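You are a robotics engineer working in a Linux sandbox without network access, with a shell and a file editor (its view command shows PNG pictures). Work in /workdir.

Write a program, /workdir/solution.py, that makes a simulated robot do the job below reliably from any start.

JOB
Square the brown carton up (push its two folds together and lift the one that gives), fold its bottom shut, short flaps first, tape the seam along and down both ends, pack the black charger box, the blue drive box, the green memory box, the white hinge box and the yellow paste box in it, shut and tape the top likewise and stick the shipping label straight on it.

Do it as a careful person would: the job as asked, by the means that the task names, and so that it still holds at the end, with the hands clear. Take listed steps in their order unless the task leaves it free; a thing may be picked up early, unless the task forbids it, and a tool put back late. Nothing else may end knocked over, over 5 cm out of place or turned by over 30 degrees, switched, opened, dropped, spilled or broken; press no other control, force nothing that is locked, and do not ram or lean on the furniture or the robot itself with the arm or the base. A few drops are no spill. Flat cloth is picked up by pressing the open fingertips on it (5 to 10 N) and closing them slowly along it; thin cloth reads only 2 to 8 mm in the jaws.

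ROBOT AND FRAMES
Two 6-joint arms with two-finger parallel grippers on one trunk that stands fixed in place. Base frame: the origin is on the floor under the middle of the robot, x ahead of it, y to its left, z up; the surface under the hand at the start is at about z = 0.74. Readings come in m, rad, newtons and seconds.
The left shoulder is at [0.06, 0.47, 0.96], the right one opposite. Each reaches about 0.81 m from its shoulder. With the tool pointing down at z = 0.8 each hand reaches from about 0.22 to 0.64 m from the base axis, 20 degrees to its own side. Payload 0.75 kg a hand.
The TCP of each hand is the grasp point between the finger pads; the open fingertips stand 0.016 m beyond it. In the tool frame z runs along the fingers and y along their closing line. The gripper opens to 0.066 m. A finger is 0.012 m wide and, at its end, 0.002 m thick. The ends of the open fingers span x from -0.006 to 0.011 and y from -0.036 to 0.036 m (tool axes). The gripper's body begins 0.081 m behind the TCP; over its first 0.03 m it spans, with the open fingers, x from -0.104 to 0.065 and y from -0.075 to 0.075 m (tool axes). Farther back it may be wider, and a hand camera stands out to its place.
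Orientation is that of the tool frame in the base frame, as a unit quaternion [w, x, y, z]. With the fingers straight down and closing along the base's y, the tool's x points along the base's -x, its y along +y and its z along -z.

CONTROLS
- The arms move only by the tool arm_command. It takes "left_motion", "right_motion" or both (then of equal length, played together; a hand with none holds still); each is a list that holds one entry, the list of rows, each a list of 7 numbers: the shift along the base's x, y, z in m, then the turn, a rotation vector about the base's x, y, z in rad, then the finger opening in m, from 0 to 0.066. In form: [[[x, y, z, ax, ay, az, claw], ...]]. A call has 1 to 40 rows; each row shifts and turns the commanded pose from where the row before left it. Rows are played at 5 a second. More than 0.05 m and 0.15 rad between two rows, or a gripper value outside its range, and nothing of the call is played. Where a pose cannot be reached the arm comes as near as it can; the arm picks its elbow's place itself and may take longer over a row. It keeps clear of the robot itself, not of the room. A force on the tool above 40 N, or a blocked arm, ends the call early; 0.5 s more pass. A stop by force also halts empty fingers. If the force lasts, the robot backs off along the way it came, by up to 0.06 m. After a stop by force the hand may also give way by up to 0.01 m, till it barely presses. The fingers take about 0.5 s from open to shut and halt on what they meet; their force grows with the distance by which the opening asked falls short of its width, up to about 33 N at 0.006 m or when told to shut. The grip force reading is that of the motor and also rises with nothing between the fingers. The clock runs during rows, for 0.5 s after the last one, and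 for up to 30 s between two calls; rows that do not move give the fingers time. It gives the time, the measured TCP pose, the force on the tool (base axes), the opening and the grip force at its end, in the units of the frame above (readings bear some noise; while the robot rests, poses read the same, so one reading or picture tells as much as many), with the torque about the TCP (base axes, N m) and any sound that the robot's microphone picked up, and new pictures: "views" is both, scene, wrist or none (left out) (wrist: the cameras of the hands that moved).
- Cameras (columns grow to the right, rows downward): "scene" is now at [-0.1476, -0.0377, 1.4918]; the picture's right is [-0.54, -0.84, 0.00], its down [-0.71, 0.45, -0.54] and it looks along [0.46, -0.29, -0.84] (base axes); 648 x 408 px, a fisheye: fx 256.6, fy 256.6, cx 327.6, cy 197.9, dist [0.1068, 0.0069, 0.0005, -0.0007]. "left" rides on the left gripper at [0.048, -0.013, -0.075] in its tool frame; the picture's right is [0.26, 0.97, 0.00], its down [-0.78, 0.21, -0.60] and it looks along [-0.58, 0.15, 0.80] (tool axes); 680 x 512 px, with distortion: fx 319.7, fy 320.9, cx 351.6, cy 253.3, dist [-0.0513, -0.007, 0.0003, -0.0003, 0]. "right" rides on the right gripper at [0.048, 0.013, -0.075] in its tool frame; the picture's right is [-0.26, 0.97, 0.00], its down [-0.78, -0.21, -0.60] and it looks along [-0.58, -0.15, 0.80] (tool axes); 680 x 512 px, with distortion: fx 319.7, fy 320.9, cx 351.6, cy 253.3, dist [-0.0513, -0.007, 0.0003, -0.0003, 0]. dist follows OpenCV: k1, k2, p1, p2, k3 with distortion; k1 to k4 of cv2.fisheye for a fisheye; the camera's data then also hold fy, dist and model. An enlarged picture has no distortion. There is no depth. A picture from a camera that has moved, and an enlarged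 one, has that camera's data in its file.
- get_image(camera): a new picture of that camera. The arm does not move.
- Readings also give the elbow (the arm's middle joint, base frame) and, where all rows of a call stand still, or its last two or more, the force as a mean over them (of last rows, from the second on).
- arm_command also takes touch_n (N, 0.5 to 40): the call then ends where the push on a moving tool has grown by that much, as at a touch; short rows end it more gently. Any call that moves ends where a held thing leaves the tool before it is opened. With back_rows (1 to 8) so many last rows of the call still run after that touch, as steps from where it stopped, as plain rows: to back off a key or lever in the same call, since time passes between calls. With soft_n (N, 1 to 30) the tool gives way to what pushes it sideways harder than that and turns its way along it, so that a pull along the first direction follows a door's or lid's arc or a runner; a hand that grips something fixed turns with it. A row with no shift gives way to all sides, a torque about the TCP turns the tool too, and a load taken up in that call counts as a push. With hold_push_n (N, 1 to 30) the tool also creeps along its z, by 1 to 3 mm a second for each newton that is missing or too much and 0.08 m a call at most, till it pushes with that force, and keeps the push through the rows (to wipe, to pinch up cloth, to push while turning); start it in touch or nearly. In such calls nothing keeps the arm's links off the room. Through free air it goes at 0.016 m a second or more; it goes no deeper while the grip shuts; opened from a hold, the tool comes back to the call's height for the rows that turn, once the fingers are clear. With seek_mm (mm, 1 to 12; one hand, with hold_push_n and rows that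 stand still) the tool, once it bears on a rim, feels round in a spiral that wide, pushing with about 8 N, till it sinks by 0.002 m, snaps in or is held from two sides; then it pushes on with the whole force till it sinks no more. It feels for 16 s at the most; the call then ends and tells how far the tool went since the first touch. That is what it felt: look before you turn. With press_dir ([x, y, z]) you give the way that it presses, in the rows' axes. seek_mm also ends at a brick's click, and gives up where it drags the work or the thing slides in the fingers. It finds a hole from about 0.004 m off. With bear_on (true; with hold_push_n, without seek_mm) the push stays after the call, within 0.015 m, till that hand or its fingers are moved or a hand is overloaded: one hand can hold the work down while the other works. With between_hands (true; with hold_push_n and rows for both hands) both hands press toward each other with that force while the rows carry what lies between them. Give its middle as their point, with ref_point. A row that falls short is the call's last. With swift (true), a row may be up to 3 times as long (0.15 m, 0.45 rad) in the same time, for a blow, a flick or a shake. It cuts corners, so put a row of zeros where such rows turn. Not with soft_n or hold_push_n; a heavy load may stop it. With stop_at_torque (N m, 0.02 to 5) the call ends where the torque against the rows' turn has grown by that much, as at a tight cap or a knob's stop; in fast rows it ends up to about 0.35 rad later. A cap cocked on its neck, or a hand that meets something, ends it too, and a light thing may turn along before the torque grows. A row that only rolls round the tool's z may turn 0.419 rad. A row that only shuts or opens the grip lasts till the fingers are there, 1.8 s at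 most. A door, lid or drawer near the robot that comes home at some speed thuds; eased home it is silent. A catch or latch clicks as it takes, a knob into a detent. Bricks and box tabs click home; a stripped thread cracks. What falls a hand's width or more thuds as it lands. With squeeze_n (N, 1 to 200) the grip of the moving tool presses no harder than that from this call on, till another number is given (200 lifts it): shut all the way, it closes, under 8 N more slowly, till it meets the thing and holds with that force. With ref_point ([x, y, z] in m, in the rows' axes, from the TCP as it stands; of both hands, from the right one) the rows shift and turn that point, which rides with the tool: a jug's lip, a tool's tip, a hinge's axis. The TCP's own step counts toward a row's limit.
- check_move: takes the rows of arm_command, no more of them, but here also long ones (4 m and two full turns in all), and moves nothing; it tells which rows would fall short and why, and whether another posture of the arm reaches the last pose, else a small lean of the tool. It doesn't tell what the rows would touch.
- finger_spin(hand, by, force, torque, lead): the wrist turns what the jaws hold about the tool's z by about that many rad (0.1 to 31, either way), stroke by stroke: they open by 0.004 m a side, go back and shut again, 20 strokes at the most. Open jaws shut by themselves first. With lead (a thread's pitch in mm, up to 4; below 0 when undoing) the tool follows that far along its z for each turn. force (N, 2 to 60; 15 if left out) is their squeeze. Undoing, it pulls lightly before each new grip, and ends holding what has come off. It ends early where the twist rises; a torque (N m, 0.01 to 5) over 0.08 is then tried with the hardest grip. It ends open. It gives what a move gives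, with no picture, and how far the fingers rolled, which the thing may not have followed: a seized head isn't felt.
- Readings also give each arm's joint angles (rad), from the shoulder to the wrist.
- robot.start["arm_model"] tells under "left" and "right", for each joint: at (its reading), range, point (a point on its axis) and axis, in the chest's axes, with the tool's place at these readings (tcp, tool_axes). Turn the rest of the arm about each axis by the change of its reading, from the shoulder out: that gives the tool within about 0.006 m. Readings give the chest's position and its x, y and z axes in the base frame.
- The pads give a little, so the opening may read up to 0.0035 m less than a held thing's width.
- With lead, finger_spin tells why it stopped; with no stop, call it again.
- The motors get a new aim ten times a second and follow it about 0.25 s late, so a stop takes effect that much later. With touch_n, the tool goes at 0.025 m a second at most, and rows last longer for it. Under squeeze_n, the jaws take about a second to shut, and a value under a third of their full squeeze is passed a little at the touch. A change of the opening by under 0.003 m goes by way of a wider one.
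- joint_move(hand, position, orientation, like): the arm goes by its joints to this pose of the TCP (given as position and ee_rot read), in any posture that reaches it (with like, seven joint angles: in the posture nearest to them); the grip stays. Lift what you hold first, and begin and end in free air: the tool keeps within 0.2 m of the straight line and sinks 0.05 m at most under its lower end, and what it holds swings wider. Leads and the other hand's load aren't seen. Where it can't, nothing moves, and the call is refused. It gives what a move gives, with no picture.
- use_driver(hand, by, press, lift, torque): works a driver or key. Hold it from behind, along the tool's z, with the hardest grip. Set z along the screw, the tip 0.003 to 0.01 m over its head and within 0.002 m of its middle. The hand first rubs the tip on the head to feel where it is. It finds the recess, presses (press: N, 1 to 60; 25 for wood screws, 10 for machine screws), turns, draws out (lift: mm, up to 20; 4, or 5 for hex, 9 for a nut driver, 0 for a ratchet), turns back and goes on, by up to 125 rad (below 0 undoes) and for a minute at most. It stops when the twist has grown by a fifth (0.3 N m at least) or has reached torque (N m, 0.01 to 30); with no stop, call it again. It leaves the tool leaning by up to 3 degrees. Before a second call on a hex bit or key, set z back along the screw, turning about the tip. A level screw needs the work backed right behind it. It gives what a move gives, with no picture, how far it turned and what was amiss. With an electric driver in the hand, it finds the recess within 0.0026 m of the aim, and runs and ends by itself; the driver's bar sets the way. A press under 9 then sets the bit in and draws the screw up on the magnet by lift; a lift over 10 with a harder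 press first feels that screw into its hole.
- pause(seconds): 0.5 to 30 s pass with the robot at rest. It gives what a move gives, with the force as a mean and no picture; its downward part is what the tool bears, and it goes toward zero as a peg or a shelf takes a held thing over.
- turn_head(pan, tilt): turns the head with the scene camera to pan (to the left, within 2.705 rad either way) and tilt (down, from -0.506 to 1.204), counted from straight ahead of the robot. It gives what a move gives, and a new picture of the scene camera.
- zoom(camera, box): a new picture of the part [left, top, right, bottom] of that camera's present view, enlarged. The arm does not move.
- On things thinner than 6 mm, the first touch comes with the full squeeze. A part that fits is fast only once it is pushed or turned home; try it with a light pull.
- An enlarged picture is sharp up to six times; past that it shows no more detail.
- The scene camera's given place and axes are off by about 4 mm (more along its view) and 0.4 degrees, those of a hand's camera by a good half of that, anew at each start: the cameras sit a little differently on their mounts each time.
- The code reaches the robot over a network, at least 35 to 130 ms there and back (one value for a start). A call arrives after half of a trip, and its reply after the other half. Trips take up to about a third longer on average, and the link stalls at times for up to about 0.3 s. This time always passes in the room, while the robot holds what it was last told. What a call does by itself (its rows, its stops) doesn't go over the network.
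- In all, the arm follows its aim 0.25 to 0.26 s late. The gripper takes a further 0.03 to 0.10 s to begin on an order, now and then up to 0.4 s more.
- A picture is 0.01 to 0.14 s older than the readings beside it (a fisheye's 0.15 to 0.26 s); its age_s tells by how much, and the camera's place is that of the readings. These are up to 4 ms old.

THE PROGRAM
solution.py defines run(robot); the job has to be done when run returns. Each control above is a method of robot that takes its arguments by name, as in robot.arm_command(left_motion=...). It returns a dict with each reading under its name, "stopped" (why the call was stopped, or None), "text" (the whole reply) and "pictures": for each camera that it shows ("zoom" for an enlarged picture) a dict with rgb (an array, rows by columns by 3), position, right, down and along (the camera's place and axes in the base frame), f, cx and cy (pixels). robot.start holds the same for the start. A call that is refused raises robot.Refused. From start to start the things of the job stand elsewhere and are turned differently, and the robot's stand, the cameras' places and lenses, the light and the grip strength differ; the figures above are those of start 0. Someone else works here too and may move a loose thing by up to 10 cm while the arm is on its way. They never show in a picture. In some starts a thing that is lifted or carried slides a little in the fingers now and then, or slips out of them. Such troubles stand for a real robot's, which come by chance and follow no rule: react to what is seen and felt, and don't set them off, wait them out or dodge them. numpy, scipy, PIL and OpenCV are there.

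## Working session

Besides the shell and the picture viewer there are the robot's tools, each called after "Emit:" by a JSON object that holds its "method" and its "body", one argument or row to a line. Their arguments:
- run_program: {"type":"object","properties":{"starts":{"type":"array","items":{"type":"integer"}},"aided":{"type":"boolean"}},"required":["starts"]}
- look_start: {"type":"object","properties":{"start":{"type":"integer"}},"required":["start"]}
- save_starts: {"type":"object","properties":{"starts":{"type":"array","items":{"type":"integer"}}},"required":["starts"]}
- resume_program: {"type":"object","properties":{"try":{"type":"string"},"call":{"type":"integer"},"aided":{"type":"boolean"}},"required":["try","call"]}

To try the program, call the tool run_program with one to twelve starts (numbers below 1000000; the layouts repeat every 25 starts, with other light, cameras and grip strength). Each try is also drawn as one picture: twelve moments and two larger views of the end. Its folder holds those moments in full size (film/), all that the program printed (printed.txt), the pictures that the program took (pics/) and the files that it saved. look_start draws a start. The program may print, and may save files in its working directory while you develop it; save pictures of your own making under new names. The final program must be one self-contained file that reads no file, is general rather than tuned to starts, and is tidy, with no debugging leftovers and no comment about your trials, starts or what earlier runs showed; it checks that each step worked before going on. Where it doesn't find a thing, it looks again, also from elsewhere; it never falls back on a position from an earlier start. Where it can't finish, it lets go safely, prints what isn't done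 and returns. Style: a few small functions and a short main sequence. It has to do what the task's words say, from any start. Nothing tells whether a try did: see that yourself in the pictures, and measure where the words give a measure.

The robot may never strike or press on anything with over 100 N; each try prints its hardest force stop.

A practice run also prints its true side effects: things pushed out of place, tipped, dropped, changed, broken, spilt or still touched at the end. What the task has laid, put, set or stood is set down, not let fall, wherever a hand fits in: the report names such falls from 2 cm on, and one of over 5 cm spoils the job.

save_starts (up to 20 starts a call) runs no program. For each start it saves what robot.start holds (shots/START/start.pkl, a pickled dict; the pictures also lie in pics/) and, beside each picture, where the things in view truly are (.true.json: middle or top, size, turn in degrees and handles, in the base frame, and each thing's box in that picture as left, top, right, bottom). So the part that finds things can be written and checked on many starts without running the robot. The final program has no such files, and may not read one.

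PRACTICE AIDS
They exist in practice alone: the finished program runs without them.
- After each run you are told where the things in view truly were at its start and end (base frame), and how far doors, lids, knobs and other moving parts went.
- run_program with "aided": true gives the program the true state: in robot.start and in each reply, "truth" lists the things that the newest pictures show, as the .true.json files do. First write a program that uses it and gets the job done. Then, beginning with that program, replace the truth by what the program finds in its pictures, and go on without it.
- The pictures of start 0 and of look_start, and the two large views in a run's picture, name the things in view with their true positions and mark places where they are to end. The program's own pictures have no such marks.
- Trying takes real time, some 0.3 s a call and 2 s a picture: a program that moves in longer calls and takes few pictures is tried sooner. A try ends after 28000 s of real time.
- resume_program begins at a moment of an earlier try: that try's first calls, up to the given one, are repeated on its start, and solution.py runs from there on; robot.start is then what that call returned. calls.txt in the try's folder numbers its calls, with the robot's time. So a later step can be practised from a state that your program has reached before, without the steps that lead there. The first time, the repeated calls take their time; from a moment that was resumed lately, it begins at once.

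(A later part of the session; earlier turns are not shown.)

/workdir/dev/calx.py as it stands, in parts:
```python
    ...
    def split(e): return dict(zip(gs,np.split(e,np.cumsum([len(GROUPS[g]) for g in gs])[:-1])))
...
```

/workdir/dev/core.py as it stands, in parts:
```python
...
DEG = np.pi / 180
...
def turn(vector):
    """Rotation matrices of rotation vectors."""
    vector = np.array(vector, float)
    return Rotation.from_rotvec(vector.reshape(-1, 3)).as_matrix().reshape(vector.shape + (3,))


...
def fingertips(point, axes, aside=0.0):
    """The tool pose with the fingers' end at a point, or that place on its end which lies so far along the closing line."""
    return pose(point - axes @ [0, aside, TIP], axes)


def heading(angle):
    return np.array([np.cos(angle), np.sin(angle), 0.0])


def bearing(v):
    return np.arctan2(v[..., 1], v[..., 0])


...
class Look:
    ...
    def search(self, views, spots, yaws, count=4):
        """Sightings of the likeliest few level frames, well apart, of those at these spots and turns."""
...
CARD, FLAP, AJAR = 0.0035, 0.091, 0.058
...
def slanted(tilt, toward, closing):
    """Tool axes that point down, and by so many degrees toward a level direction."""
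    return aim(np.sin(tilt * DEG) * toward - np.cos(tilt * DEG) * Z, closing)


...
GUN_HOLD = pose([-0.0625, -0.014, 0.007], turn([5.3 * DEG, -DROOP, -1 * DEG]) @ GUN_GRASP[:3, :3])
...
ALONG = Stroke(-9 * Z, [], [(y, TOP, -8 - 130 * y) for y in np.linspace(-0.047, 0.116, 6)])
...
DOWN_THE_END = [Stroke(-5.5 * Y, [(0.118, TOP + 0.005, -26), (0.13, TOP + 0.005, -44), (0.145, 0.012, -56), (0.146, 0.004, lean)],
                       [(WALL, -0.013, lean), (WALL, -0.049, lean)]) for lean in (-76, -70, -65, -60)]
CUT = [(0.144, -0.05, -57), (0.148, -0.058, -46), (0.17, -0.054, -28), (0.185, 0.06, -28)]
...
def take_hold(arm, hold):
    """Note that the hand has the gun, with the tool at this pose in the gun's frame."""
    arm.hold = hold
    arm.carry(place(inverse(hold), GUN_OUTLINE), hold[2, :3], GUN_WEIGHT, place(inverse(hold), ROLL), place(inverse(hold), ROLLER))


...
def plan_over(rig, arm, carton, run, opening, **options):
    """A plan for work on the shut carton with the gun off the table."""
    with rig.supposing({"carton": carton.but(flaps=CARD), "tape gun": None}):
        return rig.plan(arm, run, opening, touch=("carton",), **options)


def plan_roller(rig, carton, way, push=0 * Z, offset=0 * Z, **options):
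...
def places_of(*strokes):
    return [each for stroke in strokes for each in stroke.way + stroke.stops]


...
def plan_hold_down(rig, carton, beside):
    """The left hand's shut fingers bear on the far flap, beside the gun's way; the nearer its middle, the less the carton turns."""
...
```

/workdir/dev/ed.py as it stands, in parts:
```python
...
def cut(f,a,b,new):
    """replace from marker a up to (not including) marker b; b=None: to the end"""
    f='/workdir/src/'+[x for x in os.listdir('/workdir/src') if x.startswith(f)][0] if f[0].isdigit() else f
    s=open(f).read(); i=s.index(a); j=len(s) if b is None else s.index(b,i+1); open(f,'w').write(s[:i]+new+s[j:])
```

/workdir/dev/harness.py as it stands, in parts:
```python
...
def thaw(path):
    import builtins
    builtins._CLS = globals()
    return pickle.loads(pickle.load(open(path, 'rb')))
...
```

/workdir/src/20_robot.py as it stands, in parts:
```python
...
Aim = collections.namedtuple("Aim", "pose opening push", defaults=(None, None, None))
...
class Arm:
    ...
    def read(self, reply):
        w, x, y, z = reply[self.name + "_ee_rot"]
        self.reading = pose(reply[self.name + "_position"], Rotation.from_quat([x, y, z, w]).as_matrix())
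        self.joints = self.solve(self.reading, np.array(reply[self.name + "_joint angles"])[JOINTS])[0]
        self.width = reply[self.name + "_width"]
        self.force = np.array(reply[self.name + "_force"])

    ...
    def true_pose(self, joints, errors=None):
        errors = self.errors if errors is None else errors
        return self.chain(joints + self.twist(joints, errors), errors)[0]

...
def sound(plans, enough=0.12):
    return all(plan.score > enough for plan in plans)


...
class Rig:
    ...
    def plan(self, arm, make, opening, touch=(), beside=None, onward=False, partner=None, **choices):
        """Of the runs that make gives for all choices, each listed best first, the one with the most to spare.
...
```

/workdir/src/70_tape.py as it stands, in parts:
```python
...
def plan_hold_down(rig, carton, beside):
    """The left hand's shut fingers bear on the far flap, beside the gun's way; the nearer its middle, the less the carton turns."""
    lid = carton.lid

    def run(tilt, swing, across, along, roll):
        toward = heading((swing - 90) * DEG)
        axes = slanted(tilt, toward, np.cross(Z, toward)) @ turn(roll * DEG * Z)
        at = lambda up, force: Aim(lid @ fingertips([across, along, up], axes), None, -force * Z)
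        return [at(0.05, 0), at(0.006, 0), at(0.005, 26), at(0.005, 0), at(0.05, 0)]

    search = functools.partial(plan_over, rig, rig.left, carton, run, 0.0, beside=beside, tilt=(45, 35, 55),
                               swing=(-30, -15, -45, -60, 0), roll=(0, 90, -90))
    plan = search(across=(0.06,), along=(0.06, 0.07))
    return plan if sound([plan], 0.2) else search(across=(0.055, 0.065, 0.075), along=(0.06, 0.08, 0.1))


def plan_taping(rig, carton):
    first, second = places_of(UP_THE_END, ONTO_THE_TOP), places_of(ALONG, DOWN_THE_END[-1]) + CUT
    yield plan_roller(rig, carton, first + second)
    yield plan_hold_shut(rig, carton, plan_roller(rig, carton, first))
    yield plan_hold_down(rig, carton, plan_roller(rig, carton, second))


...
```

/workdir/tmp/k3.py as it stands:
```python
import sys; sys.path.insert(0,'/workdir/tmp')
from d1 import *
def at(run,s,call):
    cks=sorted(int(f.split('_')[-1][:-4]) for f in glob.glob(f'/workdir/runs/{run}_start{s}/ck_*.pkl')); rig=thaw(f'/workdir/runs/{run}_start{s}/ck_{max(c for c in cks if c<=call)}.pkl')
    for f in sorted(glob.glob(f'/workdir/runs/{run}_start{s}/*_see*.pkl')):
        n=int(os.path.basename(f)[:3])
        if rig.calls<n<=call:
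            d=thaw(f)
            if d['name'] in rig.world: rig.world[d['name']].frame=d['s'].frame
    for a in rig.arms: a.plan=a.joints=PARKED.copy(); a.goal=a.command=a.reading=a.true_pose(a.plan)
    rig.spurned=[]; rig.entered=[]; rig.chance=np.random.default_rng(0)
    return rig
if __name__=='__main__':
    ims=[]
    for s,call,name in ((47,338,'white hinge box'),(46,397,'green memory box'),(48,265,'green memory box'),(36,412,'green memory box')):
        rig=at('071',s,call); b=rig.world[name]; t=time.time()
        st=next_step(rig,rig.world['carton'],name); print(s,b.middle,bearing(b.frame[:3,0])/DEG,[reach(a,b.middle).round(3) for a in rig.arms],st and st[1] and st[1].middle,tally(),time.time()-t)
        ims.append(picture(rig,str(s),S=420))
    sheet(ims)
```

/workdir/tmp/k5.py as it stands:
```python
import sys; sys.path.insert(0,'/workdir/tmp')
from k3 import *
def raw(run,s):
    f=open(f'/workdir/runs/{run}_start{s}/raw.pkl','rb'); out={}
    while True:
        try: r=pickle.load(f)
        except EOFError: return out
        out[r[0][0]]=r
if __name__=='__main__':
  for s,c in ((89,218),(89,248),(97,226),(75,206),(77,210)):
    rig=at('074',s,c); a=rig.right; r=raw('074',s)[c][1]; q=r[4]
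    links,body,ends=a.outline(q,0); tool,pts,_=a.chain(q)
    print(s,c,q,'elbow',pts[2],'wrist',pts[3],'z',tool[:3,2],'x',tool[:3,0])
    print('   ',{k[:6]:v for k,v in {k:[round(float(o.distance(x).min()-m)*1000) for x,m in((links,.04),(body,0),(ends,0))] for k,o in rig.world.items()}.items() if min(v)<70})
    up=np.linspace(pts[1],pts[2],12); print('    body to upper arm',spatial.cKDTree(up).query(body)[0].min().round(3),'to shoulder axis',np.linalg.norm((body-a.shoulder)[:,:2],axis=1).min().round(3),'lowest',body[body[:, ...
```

```bash
cd /workdir; for s in 75 79 82 83 90 103 110 112 117 118 119 120; do echo "== $s"; python3 - <<E
import re
L=open('runs/077_start$s/log.txt').read().splitlines()
tape=False; last=None; out=[]
for l in L:
    if 'STEP' in l:
        if tape: print('  ',last,'|',' ; '.join(out)); out=[]
        tape='tape the' in l
    if tape and 'plan_hold_down' in l: last=re.sub(r"[{}']|plan_hold_down.<locals>.run left|plan ","",l)[:110]
    if tape and 'SEE carton' in l:
        m=re.search(r'moved (.*?) err',l); v=[float(x) for x in re.findall(r'-?\d*\.?\d+',m.group(1))]
        if abs(v[-1])>2.5 or max(abs(v[0]),abs(v[1]))>8: out.append(l.split()[0]+' '+m.group(1))
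E
done; sed -n 1,140p src/60_carton.py
```

```text
== 75
   [149]  0.6482 tilt: 55, swing: -45, roll: -90, across: 0.075, along: 0.1 | [173] 30 -2 0 11.1 ; [188] 39 11 0 17.9
== 79
   [155]  0.6484 tilt: 55, swing: -45, roll: -90, across: 0.075, along: 0.1 | 
   [577]  0.3595 tilt: 55, swing: -45, roll: -90, across: 0.06, along: 0.07 | 
== 82
   [148]  0.648 tilt: 55, swing: -45, roll: -90, across: 0.075, along: 0.1 | [209] 33 -1 0 12.5
   [485]  0.2317 tilt: 55, swing: -45, roll: 0, across: 0.06, along: 0.07 | 
== 83
   [150]  0.5393 tilt: 55, swing: -45, roll: -90, across: 0.06, along: 0.06 | 
   [547]  0.3655 tilt: 55, swing: -30, roll: -90, across: 0.075, along: 0.1 | 
== 90
   [175]  0.6481 tilt: 55, swing: -45, roll: -90, across: 0.075, along: 0.1 | 
   [533]  0.4573 tilt: 55, swing: -45, roll: -90, across: 0.06, along: 0.07 | 
== 103
   [153]  0.2489 tilt: 55, swing: -45, roll: -90, across: 0.06, along: 0.07 | 
   [452]  0.4698 tilt: 55, swing: -45, roll: -90, across: 0.06, along: 0.07 | 
== 110
   [167]  0.6484 tilt: 55, swing: -45, roll: -90, across: 0.075, along: 0.1 | [198] 17 -1 0 6.3
   [482]  0.2272 tilt: 55, swing: -45, roll: 0, across: 0.06, along: 0.07 | 
== 112
   [196]  0.5695 tilt: 55, swing: -60, roll: 0, across: 0.06, along: 0.06 | 
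== 117
   [167]  0.6481 tilt: 55, swing: -45, roll: -90, across: 0.075, along: 0.1 | 
   [492]  0.3842 tilt: 55, swing: -45, roll: -90, across: 0.06, along: 0.07 | 
== 118
   [163]  0.4987 tilt: 55, swing: -45, roll: -90, across: 0.06, along: 0.07 | 
   [489]  0.4102 tilt: 55, swing: -45, roll: -90, across: 0.06, along: 0.07 | 
== 119
   [175]  0.395 tilt: 55, swing: -45, roll: -90, across: 0.06, along: 0.07 | 
   [496]  0.2603 tilt: 55, swing: -45, roll: -90, across: 0.06, along: 0.07 | 
== 120
   [150]  0.5086 tilt: 55, swing: -45, roll: -90, across: 0.06, along: 0.07 | 
   [492]  0.3619 tilt: 55, swing: -45, roll: -90, across: 0.06, along: 0.07 | 


# ---------------------------------------------------------------- squaring, tumbling and folding the carton

def slanted(tilt, toward, closing):
    """Tool axes that point down, and by so many degrees toward a level direction."""
    return aim(np.sin(tilt * DEG) * toward - np.cos(tilt * DEG) * Z, closing)


def at_left_fold(flat, tilt, swing, roll, along, out=0.0, up=0.0):
    axes = turn(swing * DEG * Z) @ slanted(tilt, -Y, roll * Y)
    return flat @ fingertips([along, LENGTH / 2 + out, up], axes, roll * 0.002)


def at_right_fold(flat, tilt, swing, roll, along, angle=2, out=0.0, up=0.0):
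    """The pose with one finger on the right fold, the wall under it raised to an angle."""
    wall, normal = turn(-angle * DEG * X) @ -Y, turn(-angle * DEG * X) @ Z
    inset = np.interp(angle, [30, 90], [0, 1]) * (CARD * normal + np.interp(angle, [90, 135], [0.004, 0.009]) * wall)
    point = [along, -LENGTH / 2, 0.0027 + up] + (BREADTH + out) * wall - inset
    return flat @ fingertips(point, turn(swing * DEG * Z) @ slanted(tilt, Y, roll * Y), -roll * 0.015)


def spots_near(frame, spread, counts):
    """Level frames within a spread of shifts along x and y and of turns, the nearest first."""
    steps = lattice(np.negative(spread), spread, counts)
    return [shifted(frame, [x, y, 0]) @ level(0, 0, 0, angle) for x, y, angle in
            steps[np.argsort(np.linalg.norm(steps * [1, 1, 0.2], axis=1), kind="stable")]]


def reach(arm, points):
    return np.linalg.norm((points - arm.shoulder)[..., :2], axis=-1)


def plan_drag(rig, arm, frames, points, opening):
    """Two fingertips bear on one of some points of a thing and take it through frames; the hand leans as far as its reach needs."""
    def run(extra, swing, point):
        way, turns = place(frames, point), bearing(frames[:, :3, 0])
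        towards = [heading(bearing(way.mean(0) - arm.shoulder) + swing * DEG + angle - turns.mean()) for angle in turns]
        poses = [fingertips(at + 0.003 * toward, slanted(np.interp(reach(arm, at), [0.55, 0.66, 0.77], [0, 28, 58]) + extra,
                                                         toward, np.cross(Z, toward))) for at, toward in zip(way, towards)]
        push = 3.2 * unit(way[-1] - way[0]) - 8 * Z
        return ([shifted(poses[0], 0.05 * Z), poses[0], shifted(poses[0], 0.004 * Z), Aim(poses[0], None, push * Z)]
                + [Aim(target, None, push) for target in poses] + [Aim(poses[-1], None, 0 * Z), shifted(poses[-1], 0.05 * Z)])

    search = functools.partial(rig.plan, arm, run, opening, touch=("table", "carton") * (rig.world["carton"].lean == FLAT), point=points)
    plan = search(extra=(5, -2, 15, 28), swing=(0, 18, -18, 36, -36, 60, -60, 90, -90))
    if -0.3 < plan.score < 0.12:
        return search(extra=plan.choice["extra"] + np.array([0, -3, 3, -6]), swing=plan.choice["swing"] + np.array([0, 6, -6, 12, -12]))
    return plan


def between(begin, end, count):
    return nudged(begin, np.linspace(np.zeros(6), gap(begin, end), count))


def plan_flat_slide(rig, flat):
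    """Both hands bear on the flat carton and take it along to a new frame."""
    carton = rig.world["carton"]
    frames = between(carton.frame, flat, 5)
    yield rig.sweep(place(frames[4:] @ inverse(carton.frame) @ carton.body, carton.skin))
    for arm, across in zip(rig.arms, (0.06, -0.23)):
        yield plan_drag(rig, arm, frames, [[along, across, 0.011] for along in (0, -0.02)], 0.03)


def plan_squaring(rig, flat, slide, alongs):
    """Both hands bear on the folds, so far along each; the standing tube is slid to the right to have room to lean."""
    slid, first = flat @ pose(-slide * Y), 90 - rig.world["carton"].lean

    def left_run(**grasp):
        return [at_left_fold(flat, **grasp, out=out, up=up) for out, up in ((0.02, 0.09), (0.01, 0.012), (0, 0.002), (-slide, 0.002))]

    def right_run(**grasp):
        return ([at_right_fold(flat, **grasp, angle=first, out=0.008, up=up) for up in (0.09, 0)]
                + [at_right_fold(frame, **grasp, angle=angle) for frame, angle in ((flat, first), (flat, 45), (flat, 80), (slid, 80), (slid, 135))])

    yield rig.sweep([place(tube.body, tube.skin) for tube in (Carton(slid), Carton(slid, lean=-47))])
    common = dict(touch=("table", "carton"), roll=(1, -1), swing=(0, 12, -12, 24, -24))
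    yield rig.plan(rig.left, left_run, 0.0, tilt=(36, 42, 30, 46), along=alongs[:1], **common)
    yield rig.plan(rig.right, right_run, 0.03, tilt=(22, 17), along=alongs[1:], **common)


def choose_squaring(rig, dragging):
    """Where the flat carton is to lie, how far the tube slides, and where along the folds the hands bear."""
    flat, slides = rig.world["carton"].frame, (0, 0.04, 0.08)
    alongs = [(0, 0), (0, -0.018), (-0.018, 0), (0, 0.018), (-0.018, -0.035), (-0.035, -0.018), (-0.035, 0), (0, 0.035), (0, -0.035)]
    hands = [[0, 0.18, 0.08], [0, 0.23, 0.04], [0, -0.31, 0.03], [0, -0.39, 0.08]]
    roomier = [spot for spot in spots_near(flat, (0.06, 0.08, 48 * DEG), (5, 7, 9))[1:] * dragging
               if abs(bearing(spot[:3, 0])) < 25 * DEG and rig.room(place(spot, hands), ("table", "carton", *BOXES)).min() > 0.02]
    options = itertools.chain(itertools.product([flat], slides, alongs), itertools.product(roomier, slides, alongs[:2]))

    def plans_for(option):
        yield from plan_squaring(rig, *option)
        yield from plan_tumble(rig, Carton(option[0] @ pose(-option[1] * Y)))
        if option[0] is not flat:
            yield from plan_flat_slide(rig, option[0])

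    return make_room(rig, list(options), plans_for)


def feel_surface(rig, poses):
    """Touch what lies under each hand at these poses; tell how much higher than reckoned it is."""
    rig.move({arm: [shifted(low, 0.009 * Z)] for arm, low in poses.items()}, speed=0.12, rest=0, gently=True)
    free = poses
    for depth in (0.001, 0.004, 0.007):
        if free:
            rig.move({arm: [shifted(low, -depth * Z)] for arm, low in free.items()}, speed=0.011, rest=2)
        free = {arm: low for arm, low in free.items() if arm.pose[2, 3] < arm.goal[2, 3] + 0.0025}
    return [arm.pose[2, 3] - low[2, 3] for arm, low in poses.items()]


def drag(rig, plans):
    """Play runs in which the fingertips come down on a thing and take it along."""
    lifts = feel_surface(rig, {plan.arm: plan.run[1].pose for plan in plans})
    rig.play([displaced(plan, pose((lift - 0.001) * Z)) for plan, lift in zip(plans, lifts)], np.s_[2:], speed=0.07, spin=0.3)


def feel_table(rig, carton, left, right):
    """Touch the table beside the folds with both hands; tell how much higher than reckoned it is."""
    for out in (0, 0.007):
        poses = {rig.left: at_left_fold(carton.frame, **left, out=0.01 + out)}
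        if carton.lean == FLAT:
            poses[rig.right] = at_right_fold(carton.frame, **right, out=0.008 + out, up=-0.009)
        lifts = feel_surface(rig, poses)
        if max(lifts) < 0.0048:
            return (lifts + [0])[:2]
        rig.move({arm: [shifted(arm.pose, 0.012 * Z)] for arm in poses}, speed=0.05)
    raise Failed("the fingers come down on the carton")


def raise_fold(rig, carton, slide, left, right):
    """Push the two folds together, lift the right one till the walls stand, and slide the tube to the right."""
    flat, first, lifts = carton.frame, 90 - carton.lean, feel_table(rig, carton, left, right)

    def stage(angle, slid=0.0, bearing_down=12, shove=0):
        frame, wall = flat @ pose(-slid * Y), turn(-angle * DEG * X) @ -Y
        push = -np.interp(angle, [15, 40], [16, bearing_down]) * wall + 4 * min(angle / 52, 1) * np.cross(wall, X)
        push[0] = push[1] * (left["along"] - right["along"]) / (LENGTH - BREADTH * wall[1])
        counter = -push * [1, 1, 0] * np.interp(angle, [50, 80], [1, 0.3]) - shove * Y - np.interp(angle, [30, 60], [5, 0]) * Z
        return (Aim(at_left_fold(shifted(frame, lifts[0] * Z), **left, up=np.interp(angle, [30, 60], [0, 0.002])), None, flat[:3, :3] @ counter),
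                Aim(at_right_fold(shifted(frame, lifts[1] * Z), **right, angle=angle), None, flat[:3, :3] @ push))
```

```bash
cd /workdir; for s in 75 79 82 83 90 110 117; do grep "plan_hold_down" runs/077_start$s/log.txt | grep -B1 "0.075" | sed "s/plan plan_hold_down.<locals>.run left//" | cut -c1-120 | tail -2 | head -1; done; cat > tmp/h1.py <<'E'
import sys; sys.path.insert(0,'/workdir/tmp')
from k5 import *
for s,c in ((75,149),(82,148),(110,167),(83,547),(117,167)):
    rig=at('077',s,c); carton=rig.world['carton']; carton.flaps=CARD; r=raw('077',s)[c][1]
    a=rig.right; a.joints=a.plan=r[4]; a.goal=a.true_pose(a.plan)
    hold=[thaw(f) for f in sorted(glob.glob(f'/workdir/runs/077_start{s}/*_see*held.pkl')) if int(os.path.basename(f)[:3])<=c]
    take_hold(a,GUN_HOLD); rig.world.pop('tape gun',None)
    beside=plan_roller(rig, carton, places_of(ALONG, DOWN_THE_END[-1]) + CUT, onward=True)
    lid=carton.lid
    def run(tilt, swing, across, along, roll):
        toward = heading((swing - 90) * DEG)
        axes = slanted(tilt, toward, np.cross(Z, toward)) @ turn(roll * DEG * Z)
        at = lambda up, force: Aim(lid @ fingertips([across, along, up], axes), None, -force * Z)
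        return [at(0.05, 0), at(0.006, 0), at(0.005, 26), at(0.005, 0), at(0.05, 0)]
    print(s,lid[:3,3],bearing(lid[:3,0])/DEG,beside.score)
    for across in (.045,.05,.055,.06,.065,.07,.075):
        print('  ',across,[round(plan_over(rig,rig.left,carton,run,0.0,beside=beside,tilt=(45,35,55,62),swing=(-30,-15,-45,-60,0),roll=(0,90,-90),across=(across,),along=(along,)).score,2) for along in (.04,.05,.06,.07,.08,.09,.1)])
E
time python3 tmp/h1.py
```

```text
[149]  -0.0604 {'tilt': 55, 'swing': -30, 'roll': -90, 'across': 0.06, 'along': 0.07}
[155]  -0.0538 {'tilt': 55, 'swing': -30, 'roll': -90, 'across': 0.06, 'along': 0.07}
[148]  0.0924 {'tilt': 55, 'swing': -45, 'roll': 0, 'across': 0.06, 'along': 0.07}
[547]  -0.084 {'tilt': 55, 'swing': -30, 'roll': -90, 'across': 0.06, 'along': 0.07}
[175]  0.1846 {'tilt': 55, 'swing': -45, 'roll': 0, 'across': 0.06, 'along': 0.07}
[167]  -0.0555 {'tilt': 55, 'swing': -30, 'roll': -90, 'across': 0.06, 'along': 0.07}
[167]  0.0052 {'tilt': 55, 'swing': -45, 'roll': 0, 'across': 0.06, 'along': 0.07}
75 [ 0.419 -0.221  0.932] 32.98143164418569 0.9999999813737696
   0.045 [-0.09, -0.1, -0.12, 0.08, 0.08, 0.09, 0.08]
   0.05 [0.04, 0.04, -0.11, 0.22, 0.22, 0.23, 0.23]
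   0.055 [0.02, -0.04, -0.15, 0.24, 0.36, 0.38, 0.38]
   0.06 [0.02, 0.03, 0.03, 0.2, 0.51, 0.51, 0.52]
   0.065 [0.17, 0.18, 0.18, 0.22, 0.59, 0.65, 0.67]
   0.07 [0.32, 0.33, 0.33, 0.37, 0.54, 0.77, 0.77]
   0.075 [0.42, 0.49, 0.48, 0.51, 0.49, 0.77, 0.77]
82 [ 0.402 -0.218  0.932] 32.442660004694446 0.9999999920664467
   0.045 [-0.09, -0.1, 0.1, 0.08, 0.08, 0.09, 0.11]
   0.05 [0.04, 0.04, 0.23, 0.23, 0.23, 0.23, 0.23]
   0.055 [0.02, -0.04, 0.28, 0.37, 0.38, 0.38, 0.38]
   0.06 [0.02, 0.03, 0.24, 0.51, 0.51, 0.53, 0.53]
   0.065 [0.17, 0.18, 0.19, 0.59, 0.65, 0.68, 0.67]
   0.07 [0.33, 0.33, 0.33, 0.58, 0.77, 0.77, 0.77]
   0.075 [0.48, 0.49, 0.48, 0.54, 0.77, 0.77, 0.77]
110 [ 0.394 -0.223  0.932] 31.93648197657637 0.999999989777664
   0.045 [-0.1, -0.1, 0.1, 0.08, 0.08, 0.09, 0.09]
   0.05 [0.03, 0.04, 0.11, 0.23, 0.23, 0.24, 0.23]
   0.055 [0.03, -0.02, 0.07, 0.37, 0.37, 0.38, 0.38]
   0.06 [0.02, 0.02, 0.04, 0.43, 0.51, 0.53, 0.53]
   0.065 [0.17, 0.18, 0.19, 0.42, 0.65, 0.68, 0.68]
   0.07 [0.32, 0.33, 0.34, 0.37, 0.77, 0.76, 0.77]
   0.075 [0.48, 0.48, 0.49, 0.51, 0.76, 0.77, 0.77]
83 [ 0.381 -0.242  0.845] 21.55546036865006 0.9025790252929964
   0.045 [-1.16, -0.3, -0.23, -0.15, -0.1, -0.12, 0.09]
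   0.05 [-1.04, -0.2, -0.12, -0.03, -0.03, -0.12, 0.16]
   0.055 [-0.92, -0.1, -0.15, -0.07, -0.08, -0.12, 0.13]
   0.06 [-0.79, -0.73, 0.04, 0.08, 0.05, 0.03, 0.08]
   0.065 [-0.67, -0.6, 0.15, 0.22, 0.19, 0.18, 0.19]
   0.07 [-0.61, -0.48, 0.12, 0.3, 0.34, 0.33, 0.34]
   0.075 [-0.53, -0.37, 0.09, 0.28, 0.35, 0.37, 0.42]
117 [ 0.407 -0.223  0.932] 32.17440255863426 0.9999999811842047
   0.045 [-0.09, -0.1, 0.09, 0.08, 0.08, 0.09, 0.08]
   0.05 [0.04, 0.04, 0.21, 0.22, 0.23, 0.23, 0.23]
   0.055 [0.02, -0.04, 0.19, 0.36, 0.37, 0.38, 0.38]
   0.06 [0.03, 0.03, 0.14, 0.51, 0.51, 0.53, 0.52]
   0.065 [0.17, 0.18, 0.18, 0.54, 0.65, 0.67, 0.67]
   0.07 [0.33, 0.33, 0.33, 0.49, 0.77, 0.77, 0.77]
   0.075 [0.48, 0.49, 0.48, 0.51, 0.77, 0.77, 0.77]
real	0m56.836s
user	0m56.188s
sys	0m0.158s
```

```bash
cd /workdir; cat dev/ed.py; python3 - <<'E'
import sys; sys.path.insert(0,'dev')
from ed import *
cut('70','    search = functools.partial(plan_over, rig, rig.left','\n\ndef plan_taping','''    plans = []
    for across, along in ((0.06, (0.06, 0.07)), (0.06, (0.08,)), (0.065, (0.07, 0.08)), (0.07, (0.07, 0.08)), (0.075, (0.07, 0.1))):
        plans.append(plan_over(rig, rig.left, carton, run, 0.0, beside=beside, tilt=(45, 35, 55), swing=(-30, -15, -45, -60, 0),
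                               roll=(0, 90, -90), across=(across,), along=along))
        if sound(plans[-1:], 0.2):
            break
    return max(plans, key=lambda plan: plan.score)
''')
E
grep -n "def plan_hold_down" -A 22 src/70_tape.py | tail -14; sed -n 140,376p src/60_carton.py
```

```text
import os
os.chdir('/workdir')
def sub(f,a,b,n=1):
    f='/workdir/src/'+[x for x in os.listdir('/workdir/src') if x.startswith(f)][0] if f[0].isdigit() else f
    s=open(f).read(); assert s.count(a)>=1,(f,a[:60]); assert n==0 or s.count(a)==1,('many',f,a[:60]); open(f,'w').write(s.replace(a,b))
def cut(f,a,b,new):
    """replace from marker a up to (not including) marker b; b=None: to the end"""
    f='/workdir/src/'+[x for x in os.listdir('/workdir/src') if x.startswith(f)][0] if f[0].isdigit() else f
    s=open(f).read(); i=s.index(a); j=len(s) if b is None else s.index(b,i+1); open(f,'w').write(s[:i]+new+s[j:])
135-
136-    plans = []
137-    for across, along in ((0.06, (0.06, 0.07)), (0.06, (0.08,)), (0.065, (0.07, 0.08)), (0.07, (0.07, 0.08)), (0.075, (0.07, 0.1))):
138-        plans.append(plan_over(rig, rig.left, carton, run, 0.0, beside=beside, tilt=(45, 35, 55), swing=(-30, -15, -45, -60, 0),
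139-                               roll=(0, 90, -90), across=(across,), along=along))
140-        if sound(plans[-1:], 0.2):
141-            break
142-    return max(plans, key=lambda plan: plan.score)
143-
144-
145-def plan_taping(rig, carton):
146-    first, second = places_of(UP_THE_END, ONTO_THE_TOP), places_of(ALONG, DOWN_THE_END[-1]) + CUT
147-    yield plan_roller(rig, carton, first + second)
148-    yield plan_hold_shut(rig, carton, plan_roller(rig, carton, first))
                Aim(at_right_fold(shifted(frame, lifts[1] * Z), **right, angle=angle), None, flat[:3, :3] @ push))

    def play(stages, speed=0.06):
        """Tell how far the right hand has given way along the carton."""
        rig.move(dict(zip(rig.arms, zip(*stages))), speed=speed, rest=2)
        note("opening", gap(rig.right.goal, rig.right.pose)[:3] @ flat[:3, :3] * 1000)
        return gap(rig.right.pose, rig.right.goal)[:3] @ flat[:3, 1]

    touch = [(shifted(arm.goal, (aim.pose - arm.goal)[2, 3] * Z), aim.pose, aim) for arm, aim in zip(rig.arms, stage(first))]
    if play(zip(*touch), 0.03) < -0.012:
        raise Failed("a finger has slipped over its fold")
    if first < 35 and play(map(stage, range(first + 3, 38, 5))) > 0.013:
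        play(map(stage, range(32, first - 1, -5)))
        raise Failed("the carton comes up flat")
    play(map(stage, range(max(first, 40), 81, 5)))
    slid = 0.0
    for _ in range(3):
        if slid < slide - 0.008:
            with contextlib.suppress(Failed):
                play([stage(80, slid, 3, 3), stage(80, slid + 0.005, 3, 6), stage(80, slide, 3, 6), stage(80, slide, 3, 4), stage(80, slide)], 0.035)
            slid = min(slide, gap(rig.left.pose, stage(80)[0].pose)[:3] @ flat[:3, 1] + 0.006)
    carton.frame, carton.lean = flat @ pose(-slid * Y), 0
    rig.move({rig.left: [Aim(at_left_fold(carton.frame, **left, out=out, up=up), None, 0 * Z)
                         for out, up in ((0.005, 0.004), (0.03, 0.12), (0.16 + slid, 0.22))]})


def set_creases(rig, flat, grasp, seconds):
    """Fold the tube well past square and hold it there, so that it springs back to square."""
    def stage(angle, force, out=0.0):
        push = force * (np.interp(angle, [90, 125], [0.35, 0]) * Y - Z)
        return Aim(at_right_fold(flat, **grasp, angle=angle, out=out), None, flat[:3, :3] @ push)

    rig.move({rig.right: [stage(angle, 11) for angle in range(85, 136, 5)]}, speed=0.1)
    rig.call("pause", seconds=seconds)
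    rig.move({rig.right: [stage(angle, 4) for angle in range(130, 89, -5)] + [stage(84, 0), stage(78, 0, 0.035)]}, speed=0.12)


def square_up(rig, carton):
    locate(rig, "carton")
    locate(rig, "tape gun")
    flat, slide, alongs = choose_squaring(rig, carton.lean == FLAT)
    if flat is not carton.frame:
        drag(rig, approach(rig, "carton", list(plan_flat_slide(rig, flat))[1:], close=False))
        carton.frame = flat
        locate(rig, "carton")
        flat, slide, alongs = choose_squaring(rig, False)
    plans = approach(rig, "carton", list(plan_squaring(rig, flat, slide, alongs))[1:], close=False)
    try:
        raise_fold(rig, carton, slide, *(plan.choice for plan in plans))
        set_creases(rig, carton.frame, plans[1].choice, 16)
    except Failed:
        back_off(rig)
    park(rig, *rig.arms)
    find_lean(rig, carton)
    if carton.lean:
        raise Failed("the carton does not stand square")


def plan_clasp(rig, carton, spot, quarters):
    """Both hands' runs that clasp the carton by its end walls and bring it to a spot, with a quarter turn or none.

    The left hand's open fingers turn it; the right hand's shut fingers are its pivot."""
    begin, end = carton.middle, Carton(spot, carton.tumbles + quarters).middle
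    above = [shifted(frame, quarters * (TABLE + 0.215 - frame[2, 3]) * Z) for frame in (begin, end)]
    # On the table it goes sideways first, away from the tape gun.
    ease = 1 if quarters else np.array([2, 0.6, 1, 1, 1, 2])
    # Each stage: where the carton's middle is, how far it has turned, the squeeze, and how far off the fingers are.
    stages = ([(shifted(begin, 0.04 * Z), 0, 0, 0.045), (begin, 0, 0, 0.02), (begin, 0, 1, 0), (begin, 0, 7, 0)]
              + [(nudged(above[0], gap(*above) * share ** ease), share, 7, 0) for share in np.linspace(0, 1, 7)]
              + [(shifted(end, quarters * 0.02 * Z), 1, 7, 0), (end, 1, 7, 0), (end, 1, 0, 0), (end, 1, 0, 0.025),
                 (shifted(end, 0.04 * Z), 1, 0, 0.04)])
    grasp = (0.02 * Z, 0 * Z, 0.02 * Z, -0.015 * X)[carton.tumbles]
    spins = [turn((share if quarters else 1) * np.pi / 2 * Y) for _, share, _, _ in stages]
    moves = [frame @ pose(0 * Z, spin if quarters else np.eye(3)) @ inverse(begin) for (frame, *_), spin in zip(stages, spins)]

    def clasp(side, axes):
        return [Aim(frame @ fingertips(spin @ grasp + side * (BODY[1] + off) * Y, axes(spin, share)), None, -side * force * frame[:3, 1])
                for (frame, share, force, off), spin in zip(stages, spins)]

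    def pivot(lean, round_):
        run = clasp(-1, lambda spin, share: turn(round_ * DEG * Y) @ slanted(90 - lean, Y, -X))
        room = min(carton.distance(place(inverse(move) @ aim.pose, GRIPPER)).min() for move, aim in zip(moves, run))
        return run if lean < 45 or room > 0.025 else []

    def turner(first, last):
        return clasp(1, lambda spin, share: spin @ aim(heading((first + (last - first) * share - 90) * DEG), Z))

    yield rig.sweep([place(move @ carton.body, carton.skin) for move in moves[5:-3]])
    plan = None
    for arm, run, opening, choices in ((rig.right, pivot, 0.0, dict(lean=(35, 43, 25, 52, 60), round_=(-45, -20, -70, 0, -95))),
                                       (rig.left, turner, 0.06, dict(first=(25, 12, 38, 0, -15), last=(30, 42, 18, 5)))):
        with rig.supposing({"carton": None}):
            plan = rig.plan(arm, run, opening, beside=plan, **choices)
        yield plan


def plan_tumble(rig, carton):
    return itertools.islice(plan_clasp(rig, carton, carton.frame, 1), 1, None)


def move_carton(rig, carton, tumbles, spots, plans_there):
    """Take the carton, with a quarter turn if it lacks one, to the first of some spots at which the next work can be done."""
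    quarters = tumbles - carton.tumbles
    arrived = lambda spot: Carton(spot, tumbles) if quarters else carton.but(frame=spot)
    park(rig, *rig.arms)
    locate(rig, "carton")

    def plans_for(spot):
        yield from plan_clasp(rig, carton, spot, quarters)
        yield from plans_there(rig, arrived(spot))

    spots = [spot for spot in spots if inside_zone(rig, place(spot, block(0, BODY))).min() > -0.02]
    try:
        spot = make_room(rig, spots, plans_for, 0.04 * quarters)
    except Failed:
        if not quarters:
            raise
        with contextlib.suppress(Failed):
            move_carton(rig, carton, carton.tumbles, tumbling_spots() + work_spots(), plan_tumble)
        spot = make_room(rig, spots, plans_for)
    plans, expected = approach(rig, "carton", list(plan_clasp(rig, carton, spot, quarters))[1:], close=False), arrived(spot)
    try:
        for part, speed in ((np.s_[1:2], 0.15), (np.s_[2:4], 0.04), (np.s_[4:-4], 0.06 + 0.08 * quarters),
                            (np.s_[-4:-2], 0.04), (np.s_[-2:], 0.1)):
            rig.play(plans, part, speed=speed)
        rig.world["carton"] = expected
    except Failed:
        back_off(rig)
    park(rig, *rig.arms)
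    found = find_carton(rig, expected, carton)
    if not quarters:
        carton.frame, rig.world["carton"] = found.frame, carton
    if found.tumbles != tumbles or not quarters and np.linalg.norm(gap(spot, found.frame)[:2]) > 0.04:
        rig.spurned += plans
        raise Failed("the carton did not come along")


def tumbling_spots():
    return spots_near(level(0.4, -0.22, TABLE, 10 * DEG), (0.08, 0.12, 20 * DEG), (9, 9, 5))


def work_spots():
    """Where the right arm can take the tape gun along the seam: the carton lies about on a circle round its shoulder."""
    return spots_near(level(0.4, -0.22, TABLE, 33 * DEG), (0.08, 0.12, 12 * DEG), (9, 9, 3))


def make_ready(rig, carton, plans_there, spots=None):
    """Look at the carton, and slide it to a better spot if the next work cannot be done where it is."""
    locate(rig, "carton")
    if not sound(plans_there(rig, carton), 0.01):
        move_carton(rig, carton, carton.tumbles, spots or work_spots(), plans_there)


def on_flap(hinge, outward, angle, reach, off=0.0):
    """A point on the outer face of a flap that is folded by an angle, and that face's normal."""
    along = Z * np.cos(angle * DEG) - outward * np.sin(angle * DEG)
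    normal = outward * np.cos(angle * DEG) + Z * np.sin(angle * DEG)
    return hinge + reach * along + (CARD + off) * normal, normal


def plan_pair(rig, carton, run, opening, **choices):
    """Plans for both hands on the carton's flaps, the right one first."""
    plan = parked(rig.left)
    for arm in rig.arms[::-1]:
        with rig.supposing({"carton": carton}):
            plan = rig.plan(arm, lambda **choice: run(arm, **choice), opening, touch=("carton",), beside=plan, **choices)
        yield plan


def plan_short_flaps(rig, carton):
    """The open jaws straddle the end walls, and fold the short flaps so far in that they spring back to level."""
    lid = carton.lid

    def run(arm, tilt, lean, roll):
        outward = arm.side * Y
        axes = slanted(tilt, -outward, roll * outward) @ turn(lean * DEG * Y)

        def at(fold, force, off=0.0):
            point, normal = on_flap(outward * LENGTH / 2 - CARD * Z, outward, fold, 0.05, off + 0.002 * (fold < 60))
            return Aim(lid @ fingertips(point, axes, -roll * OPEN / 2), None, -force * lid[:3, :3] @ normal)

        return ([shifted(at(0, 0, 0.04).pose, 0.03 * Z), at(0, 0, 0.012)]
                + [at(fold, np.interp(fold, [0, 30, 150], [0, 2, 6.5])) for fold in np.linspace(0, 149, 11)]
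                + [at(fold, force) for fold, force in ((125, 3), (105, 1), (85, 0))] + [at(85, 0).pose @ pose(-0.15 * Z)])

    return plan_pair(rig, carton.but(flaps=-0.09), run, OPEN, tilt=(24, 28), lean=(0, 12, -12), roll=(1, -1))


def fold_short_flaps(rig, carton):
    make_ready(rig, carton, plan_short_flaps)
    plans = approach(rig, "carton", list(plan_short_flaps(rig, carton)), close=False)
    rig.play(plans, np.s_[1:2])
    rig.play(plans, np.s_[2:-4], speed=0.05)
    rig.call("pause", seconds=20)
    snap(rig, "short", block(carton.lid[:3, 3], [0.14, 0.16, 0.1]))
    rig.play(plans, np.s_[-4:], speed=0.08)
    park(rig, *rig.arms)
    carton.short_flaps_in = True
    locate(rig, "carton")
    if min(find_folds(rig, carton, (1, 3))) < 60:
        raise Failed("a short flap still stands")


def plan_long_flaps(rig, carton):
    """Both long flaps are folded down at once, the left hand on the far one."""
    lid = carton.lid

    def run(arm, tilt, swing):
        outward = arm.side * X
        toward = heading(swing * DEG - (np.pi / 2 + 0.35 if arm is rig.left else 0))
        axes = slanted(tilt, toward, np.cross(Z, toward))

        def at(fold, force, off=0.0):
            point, normal = on_flap(outward * BREADTH / 2 + 0.075 * Y, outward, fold, 0.068, off + 0.003)
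            return Aim(lid @ fingertips(point, axes), None, -force * lid[:3, :3] @ normal)

        return ([shifted(at(0, 0, 0.025).pose, 0.04 * Z), at(0, 0, 0.012)]
                + [at(fold, fold / 13) for fold in range(0, 91, 15)] + [at(70, 2), at(50, 0), at(45, 0, 0.01).pose @ pose(-0.07 * Z)])

    return plan_pair(rig, carton.but(flaps=0.0), run, 0.0, tilt=(42, 35, 52, 62), swing=(0, 20, 40))


def fold_long_flaps(rig, carton):
    """They spring back half way."""
    make_ready(rig, carton, plan_long_flaps)
    plans = approach(rig, "carton", list(plan_long_flaps(rig, carton)), close=False)
    rig.play(plans, np.s_[1:2])
    rig.play(plans, np.s_[2:-3], speed=0.05)
    rig.call("pause", seconds=8)
    snap(rig, "long", block(carton.lid[:3, 3], [0.14, 0.16, 0.1]))
    rig.play(plans, np.s_[-3:], speed=0.08)
    carton.flaps = AJAR
    park(rig, *rig.arms)
    locate(rig, "carton")
    if min(find_folds(rig, carton, (0, 2))) < 35:
        carton.flaps = FLAP
        raise Failed("a long flap still stands")
```

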